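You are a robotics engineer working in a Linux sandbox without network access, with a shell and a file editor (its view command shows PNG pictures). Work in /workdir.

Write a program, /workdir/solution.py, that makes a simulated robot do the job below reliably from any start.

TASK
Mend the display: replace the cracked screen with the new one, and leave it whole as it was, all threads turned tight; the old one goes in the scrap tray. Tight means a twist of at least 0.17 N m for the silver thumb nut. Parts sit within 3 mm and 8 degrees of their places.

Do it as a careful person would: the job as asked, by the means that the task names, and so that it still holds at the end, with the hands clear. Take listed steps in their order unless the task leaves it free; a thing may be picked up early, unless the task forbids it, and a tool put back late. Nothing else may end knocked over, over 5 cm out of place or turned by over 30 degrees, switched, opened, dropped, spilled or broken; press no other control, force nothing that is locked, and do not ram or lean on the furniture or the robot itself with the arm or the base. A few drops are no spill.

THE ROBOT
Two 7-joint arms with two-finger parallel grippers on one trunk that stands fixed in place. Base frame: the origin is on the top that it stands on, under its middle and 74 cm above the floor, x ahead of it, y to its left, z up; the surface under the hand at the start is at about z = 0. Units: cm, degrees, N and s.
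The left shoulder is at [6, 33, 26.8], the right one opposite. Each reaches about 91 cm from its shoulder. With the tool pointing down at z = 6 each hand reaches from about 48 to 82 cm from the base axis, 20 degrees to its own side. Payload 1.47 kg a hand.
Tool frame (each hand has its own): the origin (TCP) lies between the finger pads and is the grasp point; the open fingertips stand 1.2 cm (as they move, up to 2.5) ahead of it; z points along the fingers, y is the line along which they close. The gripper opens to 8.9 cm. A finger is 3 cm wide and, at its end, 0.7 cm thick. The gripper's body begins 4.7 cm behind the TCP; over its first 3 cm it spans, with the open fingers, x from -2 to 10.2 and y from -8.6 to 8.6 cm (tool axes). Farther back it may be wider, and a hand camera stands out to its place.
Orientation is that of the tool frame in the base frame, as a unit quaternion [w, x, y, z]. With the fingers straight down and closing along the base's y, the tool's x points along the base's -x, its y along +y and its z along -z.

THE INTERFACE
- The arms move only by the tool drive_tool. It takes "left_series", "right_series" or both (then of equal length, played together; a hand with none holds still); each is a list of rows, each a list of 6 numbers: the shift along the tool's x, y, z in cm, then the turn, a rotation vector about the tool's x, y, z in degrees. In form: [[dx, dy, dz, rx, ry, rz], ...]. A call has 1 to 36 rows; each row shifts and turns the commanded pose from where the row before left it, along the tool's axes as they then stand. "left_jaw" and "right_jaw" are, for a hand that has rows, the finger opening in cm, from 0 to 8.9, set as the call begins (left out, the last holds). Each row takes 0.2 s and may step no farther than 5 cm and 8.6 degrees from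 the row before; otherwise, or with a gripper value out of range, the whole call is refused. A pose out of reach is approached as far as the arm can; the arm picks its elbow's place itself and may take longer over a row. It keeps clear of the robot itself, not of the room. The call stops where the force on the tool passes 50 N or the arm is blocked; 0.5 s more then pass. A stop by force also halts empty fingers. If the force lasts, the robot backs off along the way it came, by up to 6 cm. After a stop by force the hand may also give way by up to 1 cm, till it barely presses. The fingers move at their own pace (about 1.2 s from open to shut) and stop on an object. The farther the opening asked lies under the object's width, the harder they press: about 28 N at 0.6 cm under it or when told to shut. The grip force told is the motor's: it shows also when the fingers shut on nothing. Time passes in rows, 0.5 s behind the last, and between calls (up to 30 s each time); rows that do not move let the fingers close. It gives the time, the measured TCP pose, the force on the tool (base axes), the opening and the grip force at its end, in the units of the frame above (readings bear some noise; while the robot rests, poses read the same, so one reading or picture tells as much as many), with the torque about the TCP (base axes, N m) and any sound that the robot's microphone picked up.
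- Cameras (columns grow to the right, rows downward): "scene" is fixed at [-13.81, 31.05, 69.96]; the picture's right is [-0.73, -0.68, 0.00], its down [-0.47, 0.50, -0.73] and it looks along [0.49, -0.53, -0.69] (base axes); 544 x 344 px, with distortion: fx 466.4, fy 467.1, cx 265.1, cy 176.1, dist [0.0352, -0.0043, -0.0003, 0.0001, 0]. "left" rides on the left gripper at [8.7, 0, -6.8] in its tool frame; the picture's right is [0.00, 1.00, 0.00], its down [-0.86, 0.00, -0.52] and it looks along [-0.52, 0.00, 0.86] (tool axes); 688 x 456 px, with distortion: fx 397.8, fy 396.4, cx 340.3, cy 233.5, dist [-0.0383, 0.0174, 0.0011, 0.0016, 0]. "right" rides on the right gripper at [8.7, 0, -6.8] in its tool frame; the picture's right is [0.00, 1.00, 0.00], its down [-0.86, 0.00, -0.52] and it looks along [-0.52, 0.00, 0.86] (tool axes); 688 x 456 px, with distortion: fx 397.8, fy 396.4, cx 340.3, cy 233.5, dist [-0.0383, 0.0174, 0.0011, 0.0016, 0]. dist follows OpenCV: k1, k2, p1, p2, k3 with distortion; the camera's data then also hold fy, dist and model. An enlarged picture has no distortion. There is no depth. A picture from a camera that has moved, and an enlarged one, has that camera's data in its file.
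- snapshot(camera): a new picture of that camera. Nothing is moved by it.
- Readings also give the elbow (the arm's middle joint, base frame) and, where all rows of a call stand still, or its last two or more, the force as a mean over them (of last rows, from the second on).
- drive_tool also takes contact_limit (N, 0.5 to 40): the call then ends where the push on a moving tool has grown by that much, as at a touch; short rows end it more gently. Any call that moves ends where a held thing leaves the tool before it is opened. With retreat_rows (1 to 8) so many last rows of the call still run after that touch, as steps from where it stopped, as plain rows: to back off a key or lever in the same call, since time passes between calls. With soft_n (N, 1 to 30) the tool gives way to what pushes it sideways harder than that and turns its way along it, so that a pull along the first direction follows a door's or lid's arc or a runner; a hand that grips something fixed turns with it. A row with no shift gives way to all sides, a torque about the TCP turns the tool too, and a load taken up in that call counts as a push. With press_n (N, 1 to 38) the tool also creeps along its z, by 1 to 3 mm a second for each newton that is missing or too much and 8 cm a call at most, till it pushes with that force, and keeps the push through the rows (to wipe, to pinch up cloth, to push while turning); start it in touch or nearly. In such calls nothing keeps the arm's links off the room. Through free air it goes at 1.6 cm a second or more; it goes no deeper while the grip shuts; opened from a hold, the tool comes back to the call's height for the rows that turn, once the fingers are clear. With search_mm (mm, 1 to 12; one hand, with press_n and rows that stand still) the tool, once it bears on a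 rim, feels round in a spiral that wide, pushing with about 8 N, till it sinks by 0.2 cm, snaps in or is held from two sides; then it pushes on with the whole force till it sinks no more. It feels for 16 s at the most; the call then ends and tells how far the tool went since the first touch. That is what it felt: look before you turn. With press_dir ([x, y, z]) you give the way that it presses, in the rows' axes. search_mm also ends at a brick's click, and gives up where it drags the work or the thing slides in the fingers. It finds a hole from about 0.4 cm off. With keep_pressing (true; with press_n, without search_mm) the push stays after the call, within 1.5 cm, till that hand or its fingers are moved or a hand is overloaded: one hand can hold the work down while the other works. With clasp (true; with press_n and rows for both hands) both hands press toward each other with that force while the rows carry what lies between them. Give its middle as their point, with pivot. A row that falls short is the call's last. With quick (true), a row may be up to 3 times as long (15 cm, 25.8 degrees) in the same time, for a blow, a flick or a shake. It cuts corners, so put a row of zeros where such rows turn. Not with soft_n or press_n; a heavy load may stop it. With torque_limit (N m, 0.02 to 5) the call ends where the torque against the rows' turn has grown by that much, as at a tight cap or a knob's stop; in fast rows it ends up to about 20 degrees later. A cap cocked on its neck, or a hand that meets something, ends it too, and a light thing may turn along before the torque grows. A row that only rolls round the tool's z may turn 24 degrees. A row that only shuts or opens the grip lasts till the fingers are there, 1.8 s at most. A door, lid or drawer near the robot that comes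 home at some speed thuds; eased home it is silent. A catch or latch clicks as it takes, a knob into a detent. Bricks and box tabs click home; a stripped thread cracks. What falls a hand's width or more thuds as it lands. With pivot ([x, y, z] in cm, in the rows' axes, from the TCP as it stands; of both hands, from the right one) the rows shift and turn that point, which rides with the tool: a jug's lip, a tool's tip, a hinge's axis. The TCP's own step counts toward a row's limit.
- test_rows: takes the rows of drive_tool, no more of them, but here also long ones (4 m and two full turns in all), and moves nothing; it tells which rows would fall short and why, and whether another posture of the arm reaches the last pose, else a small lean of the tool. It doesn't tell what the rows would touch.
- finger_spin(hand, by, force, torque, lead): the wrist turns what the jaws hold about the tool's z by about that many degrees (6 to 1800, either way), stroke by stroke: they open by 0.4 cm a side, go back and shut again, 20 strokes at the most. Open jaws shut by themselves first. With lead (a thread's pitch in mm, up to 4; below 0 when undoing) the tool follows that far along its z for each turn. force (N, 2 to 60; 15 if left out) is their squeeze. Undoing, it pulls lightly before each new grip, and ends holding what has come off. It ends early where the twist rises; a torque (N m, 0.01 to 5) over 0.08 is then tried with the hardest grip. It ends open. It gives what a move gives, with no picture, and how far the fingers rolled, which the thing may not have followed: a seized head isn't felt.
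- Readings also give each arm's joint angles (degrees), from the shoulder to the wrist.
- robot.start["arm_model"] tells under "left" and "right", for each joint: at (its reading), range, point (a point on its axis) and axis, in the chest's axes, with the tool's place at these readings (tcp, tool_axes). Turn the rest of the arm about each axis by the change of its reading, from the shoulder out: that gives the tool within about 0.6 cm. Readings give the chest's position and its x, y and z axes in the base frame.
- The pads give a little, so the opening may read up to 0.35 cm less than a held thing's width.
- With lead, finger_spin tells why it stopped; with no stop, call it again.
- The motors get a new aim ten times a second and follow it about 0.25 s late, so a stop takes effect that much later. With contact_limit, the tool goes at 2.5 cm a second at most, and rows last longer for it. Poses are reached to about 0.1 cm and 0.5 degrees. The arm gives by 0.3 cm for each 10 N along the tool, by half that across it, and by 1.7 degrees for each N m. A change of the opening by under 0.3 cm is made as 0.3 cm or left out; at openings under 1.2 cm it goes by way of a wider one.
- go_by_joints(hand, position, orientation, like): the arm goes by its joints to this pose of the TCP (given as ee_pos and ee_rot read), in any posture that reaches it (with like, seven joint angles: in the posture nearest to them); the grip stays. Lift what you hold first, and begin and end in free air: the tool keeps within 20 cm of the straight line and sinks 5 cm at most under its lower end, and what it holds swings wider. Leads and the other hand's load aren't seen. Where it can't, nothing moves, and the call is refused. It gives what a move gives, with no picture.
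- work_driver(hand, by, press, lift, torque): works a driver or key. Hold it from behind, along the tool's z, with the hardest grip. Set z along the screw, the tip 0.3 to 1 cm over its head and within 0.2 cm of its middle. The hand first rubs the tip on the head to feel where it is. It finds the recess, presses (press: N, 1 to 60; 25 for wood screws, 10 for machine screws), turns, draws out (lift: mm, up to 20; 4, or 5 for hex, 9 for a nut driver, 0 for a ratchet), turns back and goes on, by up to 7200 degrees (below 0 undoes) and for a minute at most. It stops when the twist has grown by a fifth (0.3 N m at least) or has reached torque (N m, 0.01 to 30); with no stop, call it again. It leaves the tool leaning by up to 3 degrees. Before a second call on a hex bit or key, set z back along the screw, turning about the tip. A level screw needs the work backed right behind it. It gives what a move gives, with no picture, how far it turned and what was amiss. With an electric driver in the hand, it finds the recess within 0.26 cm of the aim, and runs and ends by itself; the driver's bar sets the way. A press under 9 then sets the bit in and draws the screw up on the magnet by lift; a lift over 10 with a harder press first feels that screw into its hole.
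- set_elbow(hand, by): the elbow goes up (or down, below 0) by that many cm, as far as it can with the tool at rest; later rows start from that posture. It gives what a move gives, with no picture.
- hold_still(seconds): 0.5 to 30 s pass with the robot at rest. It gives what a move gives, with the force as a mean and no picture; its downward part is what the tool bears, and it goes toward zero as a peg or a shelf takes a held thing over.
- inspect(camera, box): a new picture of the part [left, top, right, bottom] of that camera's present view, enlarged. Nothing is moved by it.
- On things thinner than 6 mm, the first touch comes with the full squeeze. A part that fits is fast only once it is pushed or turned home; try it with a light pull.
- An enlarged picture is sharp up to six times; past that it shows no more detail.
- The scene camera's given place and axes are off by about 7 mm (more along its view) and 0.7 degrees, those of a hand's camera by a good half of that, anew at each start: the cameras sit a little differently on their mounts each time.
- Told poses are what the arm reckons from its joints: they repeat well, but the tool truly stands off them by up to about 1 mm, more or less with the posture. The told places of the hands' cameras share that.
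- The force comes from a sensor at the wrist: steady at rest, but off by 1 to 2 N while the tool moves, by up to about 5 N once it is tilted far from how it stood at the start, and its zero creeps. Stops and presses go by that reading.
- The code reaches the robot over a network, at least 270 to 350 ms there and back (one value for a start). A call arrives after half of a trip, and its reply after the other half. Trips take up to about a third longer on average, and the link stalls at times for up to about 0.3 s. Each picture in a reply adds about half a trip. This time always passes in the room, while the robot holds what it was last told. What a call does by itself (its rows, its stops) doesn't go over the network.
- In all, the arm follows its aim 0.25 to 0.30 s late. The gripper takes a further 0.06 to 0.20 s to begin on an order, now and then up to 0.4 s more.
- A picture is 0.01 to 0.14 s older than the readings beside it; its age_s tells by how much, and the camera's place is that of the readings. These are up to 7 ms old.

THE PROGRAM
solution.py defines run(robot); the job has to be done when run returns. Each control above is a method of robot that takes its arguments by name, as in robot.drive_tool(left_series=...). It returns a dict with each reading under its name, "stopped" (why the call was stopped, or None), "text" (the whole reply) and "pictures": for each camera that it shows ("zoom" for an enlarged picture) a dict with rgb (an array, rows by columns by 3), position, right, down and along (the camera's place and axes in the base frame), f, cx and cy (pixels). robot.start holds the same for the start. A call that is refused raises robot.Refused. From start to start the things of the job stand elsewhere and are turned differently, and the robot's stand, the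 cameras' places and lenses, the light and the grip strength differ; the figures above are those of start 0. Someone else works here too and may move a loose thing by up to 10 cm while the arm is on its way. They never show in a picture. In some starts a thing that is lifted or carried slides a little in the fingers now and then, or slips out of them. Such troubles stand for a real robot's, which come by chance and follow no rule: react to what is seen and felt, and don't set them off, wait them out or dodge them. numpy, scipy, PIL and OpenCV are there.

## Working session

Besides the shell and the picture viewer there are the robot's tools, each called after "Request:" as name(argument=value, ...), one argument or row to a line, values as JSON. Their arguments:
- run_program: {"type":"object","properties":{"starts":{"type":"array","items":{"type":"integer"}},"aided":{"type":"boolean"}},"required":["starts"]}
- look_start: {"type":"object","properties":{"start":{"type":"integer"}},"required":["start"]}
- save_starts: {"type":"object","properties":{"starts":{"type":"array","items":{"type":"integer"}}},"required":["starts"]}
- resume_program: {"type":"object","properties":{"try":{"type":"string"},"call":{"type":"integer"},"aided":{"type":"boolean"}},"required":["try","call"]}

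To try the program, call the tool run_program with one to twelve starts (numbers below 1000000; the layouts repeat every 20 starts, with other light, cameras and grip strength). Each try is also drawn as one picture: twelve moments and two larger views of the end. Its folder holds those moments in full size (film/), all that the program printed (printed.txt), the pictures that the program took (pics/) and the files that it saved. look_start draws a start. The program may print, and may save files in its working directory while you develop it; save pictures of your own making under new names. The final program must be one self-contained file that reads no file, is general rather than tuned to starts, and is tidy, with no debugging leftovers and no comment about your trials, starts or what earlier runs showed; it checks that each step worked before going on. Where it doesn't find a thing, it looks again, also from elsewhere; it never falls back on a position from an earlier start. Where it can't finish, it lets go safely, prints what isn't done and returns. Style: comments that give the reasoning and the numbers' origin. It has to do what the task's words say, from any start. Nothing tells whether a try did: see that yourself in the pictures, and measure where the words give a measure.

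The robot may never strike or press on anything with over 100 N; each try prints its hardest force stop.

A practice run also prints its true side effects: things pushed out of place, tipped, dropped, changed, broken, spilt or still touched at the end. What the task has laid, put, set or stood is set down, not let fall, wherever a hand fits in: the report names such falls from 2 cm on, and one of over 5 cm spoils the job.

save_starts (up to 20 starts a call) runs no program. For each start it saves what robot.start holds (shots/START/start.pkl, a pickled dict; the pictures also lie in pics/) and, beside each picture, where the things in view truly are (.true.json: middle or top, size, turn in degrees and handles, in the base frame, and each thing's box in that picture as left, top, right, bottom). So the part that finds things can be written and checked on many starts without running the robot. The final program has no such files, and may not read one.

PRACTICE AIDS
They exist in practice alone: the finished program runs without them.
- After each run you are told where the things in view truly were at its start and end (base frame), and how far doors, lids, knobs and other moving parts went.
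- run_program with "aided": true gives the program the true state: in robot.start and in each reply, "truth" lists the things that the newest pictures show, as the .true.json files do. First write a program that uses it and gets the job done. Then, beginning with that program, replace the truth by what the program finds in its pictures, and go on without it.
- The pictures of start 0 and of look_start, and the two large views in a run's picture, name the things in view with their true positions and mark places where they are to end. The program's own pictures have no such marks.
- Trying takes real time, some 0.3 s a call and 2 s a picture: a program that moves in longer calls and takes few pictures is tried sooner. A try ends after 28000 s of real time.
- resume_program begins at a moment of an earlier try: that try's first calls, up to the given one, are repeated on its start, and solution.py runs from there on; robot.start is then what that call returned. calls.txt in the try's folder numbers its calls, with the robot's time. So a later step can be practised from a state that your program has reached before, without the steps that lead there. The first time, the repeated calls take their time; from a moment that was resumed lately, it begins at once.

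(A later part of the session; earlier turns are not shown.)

```bash
cd /workdir/w; ls; wc -l p1_core.py p2_shapes.py p3_arm.py p4_job.py p9_debug.py; cat build.sh
```

```text
a.png
aided1.py
aided2.py
aided3.py
b.png
build.sh
c1.txt
cal.pkl
data.py
dev.py
dev2.py
ev.sh
hook.txt
hook2.txt
kin.py
lib0.py
lib1.py
lib2.py
m0.png
m1.png
mont.py
o1.txt
o2.txt
p.sh
p1_core.py
p1_v6.py
p2_shapes.py
p3_arm.py
p3_v4.py
p3_v6.py
p4_job.py
p4_old.py
p4_v2.py
p4_v3.py
p4_v4.py
p4_v5.py
p4_v6.py
p9_debug.py
probe.py
rec.txt
resume.py
resume2.py
s1.py
sol_020.py
sol_036.py
sol_058.py
st.py
sum.py
t0.py
t1.py
t10.py
t11.py
t12.py
t13.py
t14.py
t15.py
t16.py
t17.py
t18.py
t19.py
t2.py
t20.py
t21.py
t22.py
t23.py
t24.py
t25.py
t26.py
t3.py
t4.py
t5.py
t6.py
t7.py
t8.py
t9.py
x1.py
x2.py
  389 p1_core.py
  105 p2_shapes.py
  240 p3_arm.py
  852 p4_job.py
  117 p9_debug.py
 1703 total
# usage: sh build.sh            -> final ;  sh build.sh "SEED=1; MAX_DROPS=0; DROP={}" -> dev
cd /workdir/w; cat p1_core.py p2_shapes.py p3_arm.py p4_job.py > ../solution.py
if [ -n "$1" ]; then cat p9_debug.py >> ../solution.py; echo "$1" >> ../solution.py; fi
python -c "import ast;ast.parse(open('/workdir/solution.py').read())"; python -m pyflakes ../solution.py 2>/dev/null | head; wc -l ../solution.py
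```

```bash
cd /workdir/w; cat p3_arm.py
```

```text
# ---------------------------------------------------------------- the arms

FLIP = np.diag([-1.0, 1.0, -1.0])    # a hand that takes a thing from above, in that thing's axes
STILL = [0.0] * 6
HOVER = 12.0    # TCP height for looking and for empty travel: the tips clear the nuts by 4 cm


class Trouble(Exception):
    """A step went wrong in a way that a new attempt may put right."""


class GiveUp(Exception):
    """The job can't be finished."""


def down(yaw, lean=0.0):
    """Tool axes with the fingers down and the hand's camera looking toward yaw; lean lifts the camera's side."""
    return frame(np.array([0, 0, 0, yaw, lean, 0])) @ FLIP


def heading(axes):
    """The yaw of tool axes. The wrist turns from -60 to 300 degrees, and not across that seam."""
    return 120 + wrap(np.degrees(np.arctan2(-axes[0, 1], axes[1, 1])) - 120)


def turn_between(a, b):
    """The rotation vector from axes a to axes b, in a's axes and in degrees."""
    return Rotation.from_matrix(a.T @ b).as_rotvec(degrees=True)


class Arm:
    """One arm. Rows are relative, so it keeps track of the pose that it has commanded."""

    def __init__(self, robot, hand, swivel):
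        self.robot, self.hand = robot, hand
        self.swivel = swivel    # the third joint's angle that keeps the elbow up and out of the way
        self.model = {key: np.array(value) for key, value in robot.start["arm_model"][hand].items()}
        self.reply, self.ended = robot.start, None    # the last readings, and why the last rows ended early
        self.place, self.axes = self.measured()
        self.lens = Lens()

    def read(self, name):
        return np.array(self.reply[f"{self.hand}_{name}"], float)

    def measured(self):
        return self.read("ee_pos"), Rotation.from_quat(np.roll(self.read("ee_rot"), -1)).as_matrix()

    def opening(self):
        return float(self.read("grip_width"))

    def look(self):
        picture = self.robot.snapshot(camera=self.hand)["pictures"][self.hand]
        return View(picture, *self.measured(), self.opening(), self.lens)

    def forward(self, joints):
        """The tool's place and axes at these joint angles."""
        turns = Rotation.from_rotvec(self.model["axis"] * (joints - self.model["at"])[:, None], degrees=True)
        place, axes = self.model["tcp"], self.model["tool_axes"].T
        for point, turn in zip(self.model["point"][::-1], turns.as_matrix()[::-1]):
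            place, axes = point + turn @ (place - point), turn @ axes
        chest = np.array(self.robot.start["chest axes"]).T
        return self.robot.start["chest position"] + chest @ place, chest @ axes

    def joints_for(self, place, axes):
        """Joint angles for a pose with the elbow up, or None where that is out of reach."""
        def miss(joints):
            at, facing = self.forward(joints)
            return np.r_[at - place, turn_between(facing, axes), joints[2] - self.swivel]

        low, high = (self.model["range"] + [2, -2]).T
        # The first and the last joint both turn about the vertical, and the arms mirror each other.
        guess = self.read("joint angles")
        guess[6] = guess[0] + (heading(axes) - 180) * (1 if self.hand == "left" else -1)
        fit = least_squares(miss, np.clip(guess, low + 1, high - 1), bounds=(low, high))
        return fit.x if np.abs(fit.fun).max() < 0.05 else None

    def reaches(self, place, axes):
        """Whether the pose is in reach with 1 cm to spare, since a stretched arm follows badly."""
        return self.joints_for(place + self.outward(place), axes) is not None

    def has_space(self, place):
        """Whether a place is well off the robot. The hand is kept 19 cm from its own arm's foot,
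        16 cm from the other's and 13 cm from the trunk; 2 cm are added to each."""
        foot = self.model["point"][0]
        return apart(place, foot) > 21 and apart(place, foot * [1, -1, 1]) > 18 and apart(place, (0, 0)) > 15

    def cheapest(self, options):
        """Of options (cost, place, axes), the pose of the cheapest that is in reach, or None."""
        for _, place, axes in sorted(options, key=lambda option: option[0])[:300]:
            above = np.array([*place[:2], max(place[2], HOVER)]), down(heading(axes))
            if self.reaches(place, axes) and self.way_to(above, (place, axes)):
                return place, axes
        return None

    def outward(self, place, mirrored=False):
        """The level direction from this arm's shoulder, or from the other's, to a place."""
        away = (place - self.model["point"][0] * [1, -1 if mirrored else 1, 1]) * [1, 1, 0]
        return away / np.linalg.norm(away)

    def rows(self, poses):
        poses = [(self.place, self.axes)] + list(poses)
        return [np.r_[a.T @ (q - p), turn_between(a, b)] for (p, a), (q, b) in zip(poses, poses[1:])]

    def free_rows(self, rows):
        """How many of the rows the arm could follow before it met the robot or a joint's limit."""
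        text = self.robot.test_rows(**{f"{self.hand}_series": np.asarray(rows, float).tolist()})["text"]
        short = re.search(r"fall short: row (\d+)", text)
        return int(short.group(1)) - 1 if short else len(rows)

    def way_to(self, *stops):
        """Poses a row apart that lead through the stops (place, axes), or None where the arm would fall short.
        Close to the other arm's foot there is no room to turn, so there the hand first steps 8 cm aside."""
        start = np.array([*self.place[:2], max(self.place[2], min(stops[0][0][2], HOVER))]), self.axes
        aside = start[0] + 8 * self.outward(self.place, mirrored=True)
        for detour in ([], [(aside, self.axes), (aside, stops[0][1])]):
            corners = [start, *detour, *stops]
            way = [pose for a, b in zip(corners, corners[1:]) for pose in line(a, b, 3)]
            rows = self.rows(way[::-1][::len(way) // 36 + 1][::-1])
            if self.free_rows(rows) == len(rows):
                return way
        return None

    def swing(self, joints, place=None, axes=None):
        """Goes by the joints, through free air, to their pose or to the given one in that posture."""
        if place is None:
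            place, axes = self.forward(np.array(joints))
        self.reply = self.robot.go_by_joints(
            hand=self.hand, position=place.tolist(), like=[float(angle) for angle in joints],
            orientation=np.roll(Rotation.from_matrix(axes).as_quat(), 1).tolist())
        self.place, self.axes = place, axes

    def swing_far(self, joints, *pose):
        """A long swing may dip, so it can be refused close to the bench or the robot. Then it starts farther off."""
        for aside in (0, 8, 8):
            with contextlib.suppress(self.robot.Refused):
                return self.swing(joints, *pose)
            self.move(self.place + 6 * UP + aside * self.outward(self.place))
        return self.swing(joints, *pose)

    def drive(self, rows, jaw=None, **options):
        """Plays rows and tells whether a touch or a twist ended them early."""
        options[f"{self.hand}_series"] = np.asarray(rows, float).tolist()
        if jaw is not None:
            options[f"{self.hand}_jaw"] = float(jaw)
        self.reply = self.robot.drive_tool(**options)
        stopped = self.ended = self.reply["stopped"]
        for row in rows:
            self.place = self.place + self.axes @ row[:3]
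            self.axes = self.axes @ Rotation.from_rotvec(row[3:], degrees=True).as_matrix()
        if stopped:
            # The hand gives way for a moment after a stop; where it comes to rest is the new command.
            self.reply = self.robot.drive_tool(**{f"{self.hand}_series": [STILL] * 2})
        # Poses are reached to 0.1 cm and 0.5 degrees. A greater miss means the command has changed.
        place, axes = self.measured()
        miss, twist = np.abs(place - self.place), np.linalg.norm(turn_between(axes, self.axes))
        self.place = np.where(miss > (0.07 if stopped else [0.25, 0.25, 0.1]), place, self.place)
        self.axes = axes if twist > 0.8 else self.axes
        if stopped and "left the tool" in stopped:
            raise Trouble("it slipped out of the fingers")
        if stopped and not {"contact_limit", "torque_limit", "press_n"} & set(options):
            raise Trouble(stopped)
        if not stopped and "press_n" not in options and (miss.max() > 0.8 or twist > 5):
            raise Trouble("the arm fell short of its aim")
        return bool(stopped)

    def follow(self, poses, jaw=None, **options):
        """Drives through poses (place, axes) that lie one row apart."""
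        rows = self.rows(poses)
        return any(self.drive(rows[first:first + 36], jaw, **options) for first in range(0, len(rows), 36))

    def move(self, place, axes=None, jaw=None, step=3.0, **options):
        """Goes straight to a pose, by step cm and at most 7 degrees a row."""
        axes = self.axes if axes is None else axes
        return self.follow(line((self.place, self.axes), (np.array(place, float), axes), step), jaw, **options)

    def rise(self, height):
        if self.place[2] < height - 0.3:
            self.move([*self.place[:2], height])

    def hover(self, place, axes, jaw=None):
        """Goes up and over to a pose above everything on the bench, and lifts the elbow if it has sagged."""
        place = np.array(place, float)
        self.rise(min(place[2], HOVER))
        way = self.way_to((place, axes))
        if way is None:
            raise Trouble("the arm finds no way there")
        self.follow(way, jaw)
        joints = self.joints_for(place, axes) if abs(self.read("joint angles")[2] - self.swivel) > 5 else None
        if joints is not None:
            with contextlib.suppress(self.robot.Refused):
                self.swing(joints, place, axes)

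    def look_round(self, point, height, yaws):
        """Views of a point from several sides, from as near to it as the arm gets."""
        views = []
        for axes in map(down, yaws):
            # The camera looks 31 degrees ahead, so from high up it stands back to keep the point in the middle.
            place = np.array([*point[:2], height]) + axes[:, 0] * 0.5 * (height - HOVER)
            easier = -self.outward(place), self.outward(place, mirrored=True)
            aside = [(by, place + by * way, axes) for by in (3, 6, 9) for way in easier]
            pose = self.cheapest([(0, place, axes), *aside])
            with contextlib.suppress(Trouble):
                if pose is not None:
                    self.hover(*pose, 8.9)
                    views.append(self.look())
        return views

    def grip(self, opening):
        self.drive([STILL], opening)

    def weight(self):
        """The downward force on the tool at rest."""
        self.drive([STILL] * 4)
        return -self.read("mean force")[2]

    def spin(self, degrees, sink=0.0, jaw=None, **options):
        """Sets the fingers, then rolls about them (clockwise from above) while sinking by so many cm."""
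        count = int(np.ceil(max(abs(degrees), 1) / 24))
        rows = [STILL] * (jaw is not None) + [[0, 0, sink / count, 0, 0, degrees / count]] * count
        return self.drive(rows, jaw, **options)

    def free_roll(self):
        """How far the hand can roll back and on from here, in whole steps of 15 degrees."""
        limits = []
        for way in (-1, 1):
            count = int((150 + way * self.read("joint angles")[6]) // 15)
            limits.append(15 * way * (self.free_rows([[0, 0, 0, 0, 0, 15 * way]] * (count + 1)) - 1))
        return limits


def line(start, end, step):
    """Poses (place, axes) along a straight way, step cm and at most 7 degrees apart."""
    shift, yaw = end[0] - start[0], heading(end[1]) - heading(start[1])
    lean = turn_between(frame(flat(0, 0, 0, yaw)) @ start[1], end[1])
    count = int(np.ceil(max(np.linalg.norm(shift) / step, (abs(yaw) + np.linalg.norm(lean)) / 7, 1)))
    return [(start[0] + part * shift,
             frame(flat(0, 0, 0, part * yaw)) @ start[1] @ Rotation.from_rotvec(part * lean, degrees=True).as_matrix())
            for part in np.arange(1, count + 1) / count]
```

```bash
cd /workdir/w; sed -n 1,430p p4_job.py
```

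```text
# ---------------------------------------------------------------- the bench

CLEARANCE = 1.3     # under a carried thing; a longer slide in the fingers would end in a drop anyway
SLACK = 0.35        # between each open finger and what it is about to take
SNUG = 0.17         # the same once the fingers are round it: little more than their smallest step
NUT_OPEN = 3.4      # lets the fingers swing round a nut's corners
SQUEEZE = 1.05      # closing by this much under a thing's width gives the full grip
LEANS = (-30, -20, -10, 0, 15, 30, 45, 60)    # beyond these the hand's body would meet the table
RAIL_TOP, TRAY_FLOOR = 1.2, 0.4
PITCH, TURNS = 0.1, 6    # the studs' thread, and how often a nut turns between its start and its seat
TIGHT = 0.27             # N m; 0.17 is asked, the reading wavers by 0.02 and the thread bears 0.4


class Part:
    """A loose thing: where it was last seen, and its height in the finished display."""

    def __init__(self, name, shape, pose, seat, stud=0.0):
        self.name, self.shape, self.pose = name, shape, pose
        self.seat = [stud, 0, seat]
        self.length, self.width, self.height = shape.size
        self.is_nut = shape is NUT
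        self.rim = 1.0 if self.is_nut else self.height    # how tall the sides are that the fingers hold
        # How far past the top of those sides the fingers reach at best; things slide by up to 0.7 in them.
        self.full_grip = 1.35 if self.is_nut else min(self.rim + 0.65, 1.25)
        self.in_hand = None     # its place and axes in the tool's frame while it is held
        self.just_sought = False

    def hull(self):
        """The points on which it may rest. A plate's last 2 mm are left out, so that it may abut things."""
        if not self.is_nut:
            return underside(self, margin=-0.2, step=0.7)
        turn = np.radians(np.arange(0, 360, 30))
        return np.array([(radius * np.cos(a), radius * np.sin(a), z)
                         for radius, z in ((0.7, 0), (1.16, 0.5), (1.16, 1.5)) for a in turn])

    def on_table(self):
        return self.pose[2] < 0.15 and tilt(self.pose) < 3

    def waist(self):
        return to_base(self.pose, [0, 0, self.height - self.rim / 2])

    def overlap(self, place, axes):
        """How far past the top of its sides the fingers reach with the tool at this pose."""
        return (place - self.waist()) @ axes[:, 2] + fingertip(self.width) + self.rim / 2

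    def held_pose(self, place, axes):
        return pose_of(place + axes @ self.in_hand[0], axes @ self.in_hand[1])

    def note_grip(self, arm, pose):
        """Keeps where it sits in the hand. The jaws centre and square it across themselves."""
        place, axes = arm.measured()
        turn = axes.T @ frame(pose)
        side = np.array([0, 1 if self.is_nut or turn[1, 1] > 0 else -1, 0])
        up = turn[:, 2] * [1, 0, 1] / np.hypot(turn[0, 2], turn[2, 2])
        self.in_hand = (axes.T @ (pose[:3] - place)) * [1, 0, 1], np.c_[np.cross(side, up), side, up]

    def is_held(self, arm):
        return self.in_hand is not None and arm.opening() > self.width - 0.35

    def check_held(self, arm):
        if not self.is_held(arm):
            raise Trouble("it is no longer in the fingers")

    def held_turned(self):
        return bool(self.in_hand[1][1, 1] < 0)

    def tool_for(self, pose):
        """The tool's place and axes that bring it, as it is held, to this pose."""
        axes = frame(pose) @ self.in_hand[1].T
        return pose[:3] - axes @ self.in_hand[0], axes


class Relief:
    """The heights of what is known to stand on the table, on a 1 mm grid up to 75 cm from the base."""

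    AXIS = np.arange(-750, 750, dtype=np.float32) / 10

    def __init__(self, foot):
        """Begins with the leaflet, which rises 26.5 cm over 19.3 cm from its foot (an x for each y)."""
        self.grid = np.clip((self.AXIS[:, None] - np.float32(foot)) * np.float32(26.5 / 19.3), 0, 26.5)

    @staticmethod
    def cells(points):
        return np.clip(np.int32(np.round(np.asarray(points)[..., :2] * 10 + 750)), 0, 1499)

    def add(self, pose, xs, ys, top):
        """A box in the pose's axes, with its top at that height in them."""
        points = to_base(pose, [(x, y, top) for x in np.arange(xs[0], xs[1] + 0.03, 0.06)
                                for y in np.arange(ys[0], ys[1] + 0.03, 0.06)])
        np.maximum.at(self.grid, tuple(self.cells(points).T), points[:, 2])

    def add_part(self, part, pose):
        x, y = part.length / 2, part.width / 2
        if part.shape is not BEZEL:
            return self.add(pose, (-x, x), (-y, y), part.height)
        for side in (-1, 1):
            self.add(pose, sorted((3.2 * side, x * side)), (-y, y), part.height)
            self.add(pose, (-x, x), sorted((2.3 * side, y * side)), part.height)

    def under(self, points):
        cells = self.cells(points)
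        return self.grid[cells[..., 0], cells[..., 1]]

    def gap(self, points):
        """How far the lowest of these points is above what lies under it."""
        return (points[..., 2] - self.under(points)).min(-1, initial=np.inf)


def lattice(xs, ys, z, step=0.3):
    """Points that cover a rectangle, edges included."""
    along = [np.linspace(low, high, int(np.ceil((high - low) / step)) + 1) for low, high in (xs, ys)]
    return np.stack(np.meshgrid(*along, [z]), -1).reshape(-1, 3)


def underside(part, margin=0.0, step=0.3):
    x, y = part.length / 2 + margin, part.width / 2 + margin
    return lattice((-x, x), (-y, y), 0, step)


def hand_points(width, slack=SLACK):
    """Points on a hand about a thing of this width, open by slack or shut, in the tool's frame.
    A finger is 0.7 thick at its end and twice that from 0.9 higher up."""
    finger = np.vstack([lattice((-1.5, 1.5), (width / 2 + 0.15, width / 2 + slack + thick), fingertip(width) - up, 0.2)
                        for up, thick in ((0, 0.75), (0.85, 1.45))])
    body = [lattice((back, 10.2), (-8.6, 8.6), z, 1.0) for back, z in ((-2, -4.7), (-5, -10))]
    wrist = lattice((-12.5, 12.5), (-6, 6), -24.7, 2.0)    # it is 5 cm thick and cranked by 7.6 cm
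    return np.vstack([finger, finger * [1, -1, 1], *body, wrist])


def has_room(part, pose, relief):
    """Whether a hand could take a part that lay level at this pose, with 2 mm to spare on each side."""
    height = fingertip(part.width) + min(part.height - 0.3, 0.5)
    return relief.gap(to_base(pose, hand_points(part.width, SLACK + 0.2) @ FLIP + height * UP)) > 0


def slant(axis):
    """Degrees between an axis and the vertical."""
    return np.degrees(np.arccos(np.clip(axis[2], -1, 1)))


def landing_cost(nut, place, axes, lean):
    """How badly a fallen nut, gripped with the tool at this pose, would land when set down with that lean:
    by the slant that it is left with, and by how far it falls if a finger meets the table first."""
    turn = down(0, lean) @ axes.T
    lowest = ((to_base(nut.pose, nut.hull()) - place) @ turn[2]).min()
    finger = min(down(0, lean)[2] @ [x, 0, fingertip(nut.width)] for x in (-1.5, 1.5))
    return max(slant(turn @ frame(nut.pose)[:, 2]), 10) / 10 + 3 * max(lowest - finger, 0)


# ---------------------------------------------------------------- the job

class Job:
    def __init__(self, robot):
        self.left, self.right = Arm(robot, "left", swivel=0), Arm(robot, "right", swivel=20)
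        self.parts, self.attempt = [], 0
        self.undone = ["take off the nuts, the bezel and the window", "put the cracked screen in the scrap tray",
                       "fit the new screen, the window and the bezel", "put on the nuts and tighten them"]

    def do(self):
        self.survey()
        for part in (*self.nuts, self.bezel, self.window):
            self.persist(self.lay, self.left, part, self.parking[part])
        self.undone.pop(0)
        self.scrap()
        self.undone.pop(0)
        for part in (self.new, self.window, self.bezel):
            self.persist(self.fit, self.left, part)
        self.undone.pop(0)
        for nut in self.nuts:
            self.persist(self.screw_on, self.left, nut)
        for nut in self.nuts:
            self.persist(self.tighten, self.left, nut)
        self.inspect()
        self.undone.pop(0)

    def persist(self, step, arm, part, *more):
        """Tries a step until it works. After a trouble it frees the hand and seeks the part anew."""
        for self.attempt in range(15):
            try:
                if self.attempt:
                    self.let_go(arm, part)
                    self.seek(arm, part)
                    if not part.is_nut:
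                        self.check_neighbours(arm, part)
                return step(arm, part, *more)
            except Trouble as trouble:
                print(f"{part.name}: {trouble}; trying again")
        raise GiveUp(f"no attempt with the {part.name} worked")

    # ------------------------------------------------------------ getting to know the bench

    def park_right(self):
        """Folds the right arm up high, where it leaves the whole bench to the left one."""
        self.right.rise(24)
        self.right.swing_far([0, -22, 0, 78, 0, 100, self.right.read("joint angles")[6]])

    def survey(self):
        arm = self.left
        self.park_right()
        # The leaflet stands 26.5 high, so the hand turns round above that.
        arm.rise(35)
        arm.move([30, arm.place[1], 35], down(90))
        views, found = [], {}
        for place in ([38, -14, 33], [38, 0, 35], [36, -26, 31], [48, -10, 36]):
            arm.hover(place, down(180))
            views.append(arm.look())
            arm.lens.learn_table(views[0])
            middle = flat(place[0] - 10, place[1], 0, 90)
            self.display, match = locate(views[-1:], CLOSED, middle, [25, 18, 0, 90, 0, 0])
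            if match >= CLOSED.sure - 0.2:    # the camera's mount is not yet known
                break
        else:
            raise GiveUp("the display was not found")
        self.lookout = arm.place, arm.axes
        self.display = self.calibrate(arm, CLOSED, self.display)
        self.jig = self.display
        self.overview = views[-1]
        self.rack = self.find_fixture(RACK, "rack", flat(*self.display[:2], 0, 0), [20, 28, 0, 90, 0, 0])
        self.tray = self.find_fixture(TRAY, "scrap tray", flat(*self.display[:2], 0, 180), [20, 28, 0, 90, 0, 0])
        self.leaflet = self.find_leaflet()

        def stacked(name, shape, seat, stud=0.0):
            return Part(name, shape, shifted(self.display, [stud, 0, seat]), seat, stud)

        self.nuts = [stacked("first nut", NUT, 4.2, -STUD_X), stacked("second nut", NUT, 4.2, STUD_X)]
        self.bezel, self.window = stacked("bezel", BEZEL, 3.4), stacked("window", WINDOW, 3.0)
        self.old = stacked("cracked screen", SCREEN, 2.2)
        on_rack = shifted(self.rack, [0, 0, RAIL_TOP, 90])
        self.new = Part("new screen", SCREEN, on_rack, 2.2)
        self.parts = [*self.nuts, self.bezel, self.window, self.old, self.new]
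        self.new.pose, match = locate([self.overview], SCREEN, on_rack, [2, 9, 0, 180, 0, 0])
        self.new.pose = self.new.pose if match >= SCREEN.sure else on_rack
        arm.hover([*self.new.pose[:2], HOVER], down(self.display[3]))
        if not self.recognise(arm, self.new):
            self.seek(arm, self.new)
        self.plan_places()

    def calibrate(self, arm, shape, pose):
        """Learns the error of the camera's mount, and with it the thing's true pose, from views
        at several heights and headings: only the right mount makes them all agree."""
        marks = np.array([[x, 0, shape.size[2]] for x in (-STUD_X, STUD_X)])
        for _ in range(3):
            views, seen = [], []
            for height, yaw in ((16, 180), (13, 135), (13, 60), (19, 90), (11, 90)):
                try:
                    arm.hover([*pose[:2], height], down(yaw))
                except Trouble:
                    continue
                view = arm.look()
                found, match = locate([view], shape, pose, [2, 2, 1.2, 5, 0, 0])
                if match >= shape.sure:
                    views.append(view)
                    seen.append(view.project(to_base(found, marks)))
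            if len(views) < 3:
                continue

            def miss(x):
                points = to_base(shifted(pose, [x[6], x[7], 0, x[8]]), marks)
                # The mount is off by about 0.4 cm and 0.4 degrees.
                return np.r_[np.ravel([view.project(points, x[:6]) for view in views]) - np.ravel(seen), x[:6] / 0.4]

            x = least_squares(miss, np.zeros(9), loss="soft_l1").x
            arm.lens.error = x[:6]
            pose, share = refine(views, shape, shifted(pose, [x[6], x[7], 0, x[8]]), [0.5, 0.5, 0, 2, 0, 0], arm.lens)
            if share >= 0.7:
                return pose
        raise GiveUp(f"the views of the {arm.hand} camera do not agree")

    def find_fixture(self, shape, name, guess, spread):
        """Finds the rack or the tray in the overview, or failing that from either side of it."""
        view = self.overview
        for aside in (12, -12, None):
            pose, match = locate([view], shape, guess, spread)
            if match >= shape.sure:
                return pose
            if aside:
                self.left.hover(self.lookout[0] + [0, aside, 0], self.lookout[1])
                view = self.left.look()
        raise GiveUp(f"the {name} was not found")

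    def find_leaflet(self):
        """For each y, where the bare table ends beyond the rack, less 4 mm for the overview's error.
        What the overview doesn't show counts as taken."""
        xs = self.rack[0] + np.arange(10.8, 25, 0.1)
        ground = np.stack(np.broadcast_arrays(xs, Relief.AXIS[:, None], 0), -1)
        return xs[0] + 0.1 * np.cumprod(self.overview.bare(ground), 1).sum(1) - 0.4

    def relief(self, *without, studs=True):
        relief = Relief(self.leaflet)
        relief.add(self.jig, (-8.15, 8.15), (-4.45, 4.45), 0.6)
        relief.add(self.jig, (-7.2, 7.2), (-3.6, 3.6), 1.4)
        relief.add(self.display, (-6.6, 6.6), (-3, 3), 2.2)
        for x in (-STUD_X, STUD_X) * studs:
            relief.add(self.display, (x - 0.3, x + 0.3), (-0.3, 0.3), STUD_TOP)
        relief.add(self.rack, (-10, 10), (-5, 5), 0.3)
        relief.add(self.tray, (-9.5, 9.5), (-6, 6), TRAY_FLOOR)
        for side in (-1, 1):
            relief.add(self.rack, (-10, 10), sorted((3.2 * side, 4 * side)), RAIL_TOP)
            relief.add(self.tray, (-9.5, 9.5), sorted((5.5 * side, 6 * side)), 2.2)
            relief.add(self.tray, sorted((9 * side, 9.5 * side)), (-6, 6), 2.2)
        for part in self.parts:
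            if part not in without:
                relief.add_part(part, part.pose)
        return relief

    def plan_places(self):
        """Chooses where each part waits and how the cracked screen gets to the tray."""
        # The rack has room for three plates with 1.75 cm between them for a finger. It is filled from its
        # far end, so that no plate is carried over another.
        first, relief = to_own(self.rack, self.new.pose[:3])[0], self.relief()
        self.parking = {}
        for part, step in ((self.new, 0), (self.window, 7.15), (self.bezel, 14.7)):
            x = first - np.copysign(step, first)
            slot = shifted(self.rack, [x, 0, RAIL_TOP, 90])
            if abs(x) < 9.2 and (part is self.new or has_room(part, slot, relief)):
                self.parking[part] = slot
        # Inside the tray's walls, screen and open fingers have 2 cm to spare along it and 1 cm across.
        spots = [shifted(self.tray, [x, y, TRAY_FLOOR]) for y in (0, -0.9, 0.9) for x in (0, -1.8, 1.8)]
        spots = [(arm, spot) for arm in (self.left, self.right) for spot in spots if self.in_reach(arm, spot)]
        if not spots:
            raise GiveUp("neither arm reaches the tray")
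        self.scrap_arm, self.scrap_spot = spots[0]
        # Other places lie beside the display, on the side away from the robot and off the plates' way.
        if self.scrap_arm is self.right:
            self.parking[self.old] = self.bare_spot(self.old, relief, [-6.5, -9.5], self.left, self.right)
        for part in (self.window, self.bezel, *self.nuts):
            if part not in self.parking:
                self.parking[part] = self.bare_spot(part, relief, [part.seat[0], -8], self.left)

    @staticmethod
    def in_reach(arm, pose):
        return arm.has_space(pose) and all(arm.reaches(np.array([*pose[:2], z]), down(pose[3])) for z in (3, HOVER))

    def bare_spot(self, part, relief, wish, *arms):
        """Takes the pose nearest to wish (along and across the display) where the overview shows
        bare table for the part and for the fingers beside it."""
        room = lattice((-part.length / 2 - 1, part.length / 2 + 1), (-part.width / 2 - 1.8, part.width / 2 + 1.8), 0)
        for offset in sorted(lattice((-12, 12), (-12, 12), 0, 0.5), key=np.linalg.norm):
            pose = shifted(self.display, offset + [*wish, 0])
            points = to_base(pose, room)
            if (not relief.under(points).any() and self.overview.bare(points).all()
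                    and has_room(part, pose, relief) and all(self.in_reach(arm, pose) for arm in arms)):
                relief.add_part(part, pose)
                return pose
        raise GiveUp(f"there is no room to put the {part.name} down")

    # ------------------------------------------------------------ finding parts

    def on_studs(self, part):
        off = to_own(self.display, part.pose[:3]) - part.seat
        square = part.is_nut or abs(wrap(part.pose[3] - self.display[3], 180)) < 3
        return np.hypot(off[0], off[1]) < 0.45 and square and tilt(part.pose) == 0

    def recognise(self, arm, part):
        """Looks whether a level part is still about where it was, and notes its exact pose."""
        play = 0.3 if self.on_studs(part) else 1.0
        pose, match = locate([arm.look()], part.shape, part.pose, [play, play, 0, 0 if part.is_nut else 7 * play, 0, 0])
        if match >= part.shape.sure:
            part.pose = pose
        return match >= part.shape.sure

    def check_unmoved(self, arm, part):
        """A leaning part, or one that was just seen from several sides, gains nothing from one more picture."""
        if tilt(part.pose) == 0 and not self.recognise(arm, part) and not part.just_sought:
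            raise Trouble("it is not where it was")

    def confirm(self, arm, part, goal):
        """Sees that a part lies at goal: from above or, where that leaves a doubt, from several sides."""
        part.pose = flat(*part.pose[:2], goal[2], part.pose[3])
        if not self.recognise(arm, part):
            self.seek(arm, part)
        if apart(part.pose, goal) > 1.5 or abs(part.pose[2] - goal[2]) > 0.25 or tilt(part.pose) > 0:
            raise Trouble("it does not lie where it was put")

    def settler(self, part, *ignored):
        """For search: lets poses of the part sink onto the bench, and tells which would stay so,
        being borne on every side of the middle. A stud may bear a plate or go through it."""
        bench, with_studs = self.relief(part, *ignored, studs=False), self.relief(part, *ignored)
        hull = np.float32(part.hull())
        twins = [other.pose for other in self.parts if other is not part and other.shape is part.shape]

        def settle(poses):
            heights, stay = [], []
            for batch in np.array_split(poses, len(poses) // 1000 + 1):
                lean, turn = (np.float32(frame(batch * angles).swapaxes(1, 2))
                              for angles in ([0, 0, 0, 0, 1, 1], [0, 0, 0, 1, 0, 0]))
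                leaning = hull @ lean
                points = leaning @ turn + np.float32(batch[:, None, :3] * [1, 1, 0])
                heights.append(-bench.gap(points))
                borne = points[..., 2] + heights[-1][:, None] - with_studs.under(points) < 0.6
                off = leaning - leaning.mean(1, keepdims=True)
                sides = [side * off[..., k] > -0.3 for k in (0, 1) for side in (-1, 1)]
                stay.append(np.all([(borne & side).any(1) for side in sides], 0))
            alone = [np.hypot(*(poses[:, :2] - twin[:2]).T) > 1.5 for twin in twins]
            return np.concatenate(heights), np.all([np.concatenate(stay), *alone], 0)

        return settle

    def whereabouts(self, part, wide):
        """Where a lost part may be, as (guess, spread, settle) for search: level and up to 12 cm off,
        leaning on something near where it fell, or hanging on the studs."""
        last, settle = flat(*part.pose[:4]), self.settler(part)
        hanging = (STUD_TOP - part.seat[2]) / 2
        on_studs = shifted(self.display, np.add(part.seat, [0, 0, hanging]))
        if part.is_nut:
            return [(last, [12, 12, 0, 0, 0, 0], settle), (on_studs, [0.3, 0.3, hanging, 0, 0, 0], None),
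                    (last + [0, 0, 0, 0, 0, 90], [12 if wide else 7] * 2 + [0, 180, 0, 90], settle)]
        any_yaw = 180 if part.shape is SCREEN else 90
        on_studs[3] = last[3] - wrap(last[3] - self.display[3], 180)
        # A plate that lies level where a nut stood has pushed that nut away.
        return [(last, [12, 12, 0, any_yaw, 0, 0], self.settler(part, *self.nuts)),
                (on_studs, [2, 2, hanging + 0.2, 20, 8, 12], None),
                (last, [10, 10, 0, any_yaw, 35, 60] if wide else [6, 6, 0, 35, 35, 60], settle)]

    def look_round(self, arm, point, height):
        """Views from several sides. For the leaflet's sake the hand stays 4 cm short of its foot,
        and ahead of the display it keeps its camera on the robot's side."""
        point = [min(point[0], self.leaflet[Relief.cells(point)[1]] - 4), point[1]]
        ahead = arm is self.left and point[0] > self.display[0] + 6
        return arm.look_round(point, height, (-20, 35, 90) if ahead else (20, 90, 145, 200))

    def seek(self, arm, part):
        """Finds a part that has been moved or has fallen, however it lies: first from high up, then from close by.
        A match that is only just sure stands unless a wider search finds a better one."""
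        shape = TUMBLED_NUT if part.is_nut else part.shape
        close = [0.6, 0.6, 0.6, 40, 25, 25] if part.is_nut else [0.6, 0.6, 0.6, 5, 5, 10]
        results = [(part.pose, 0.0)]
        for height, wide in ((18, False), (24, True), (15, True)):
```

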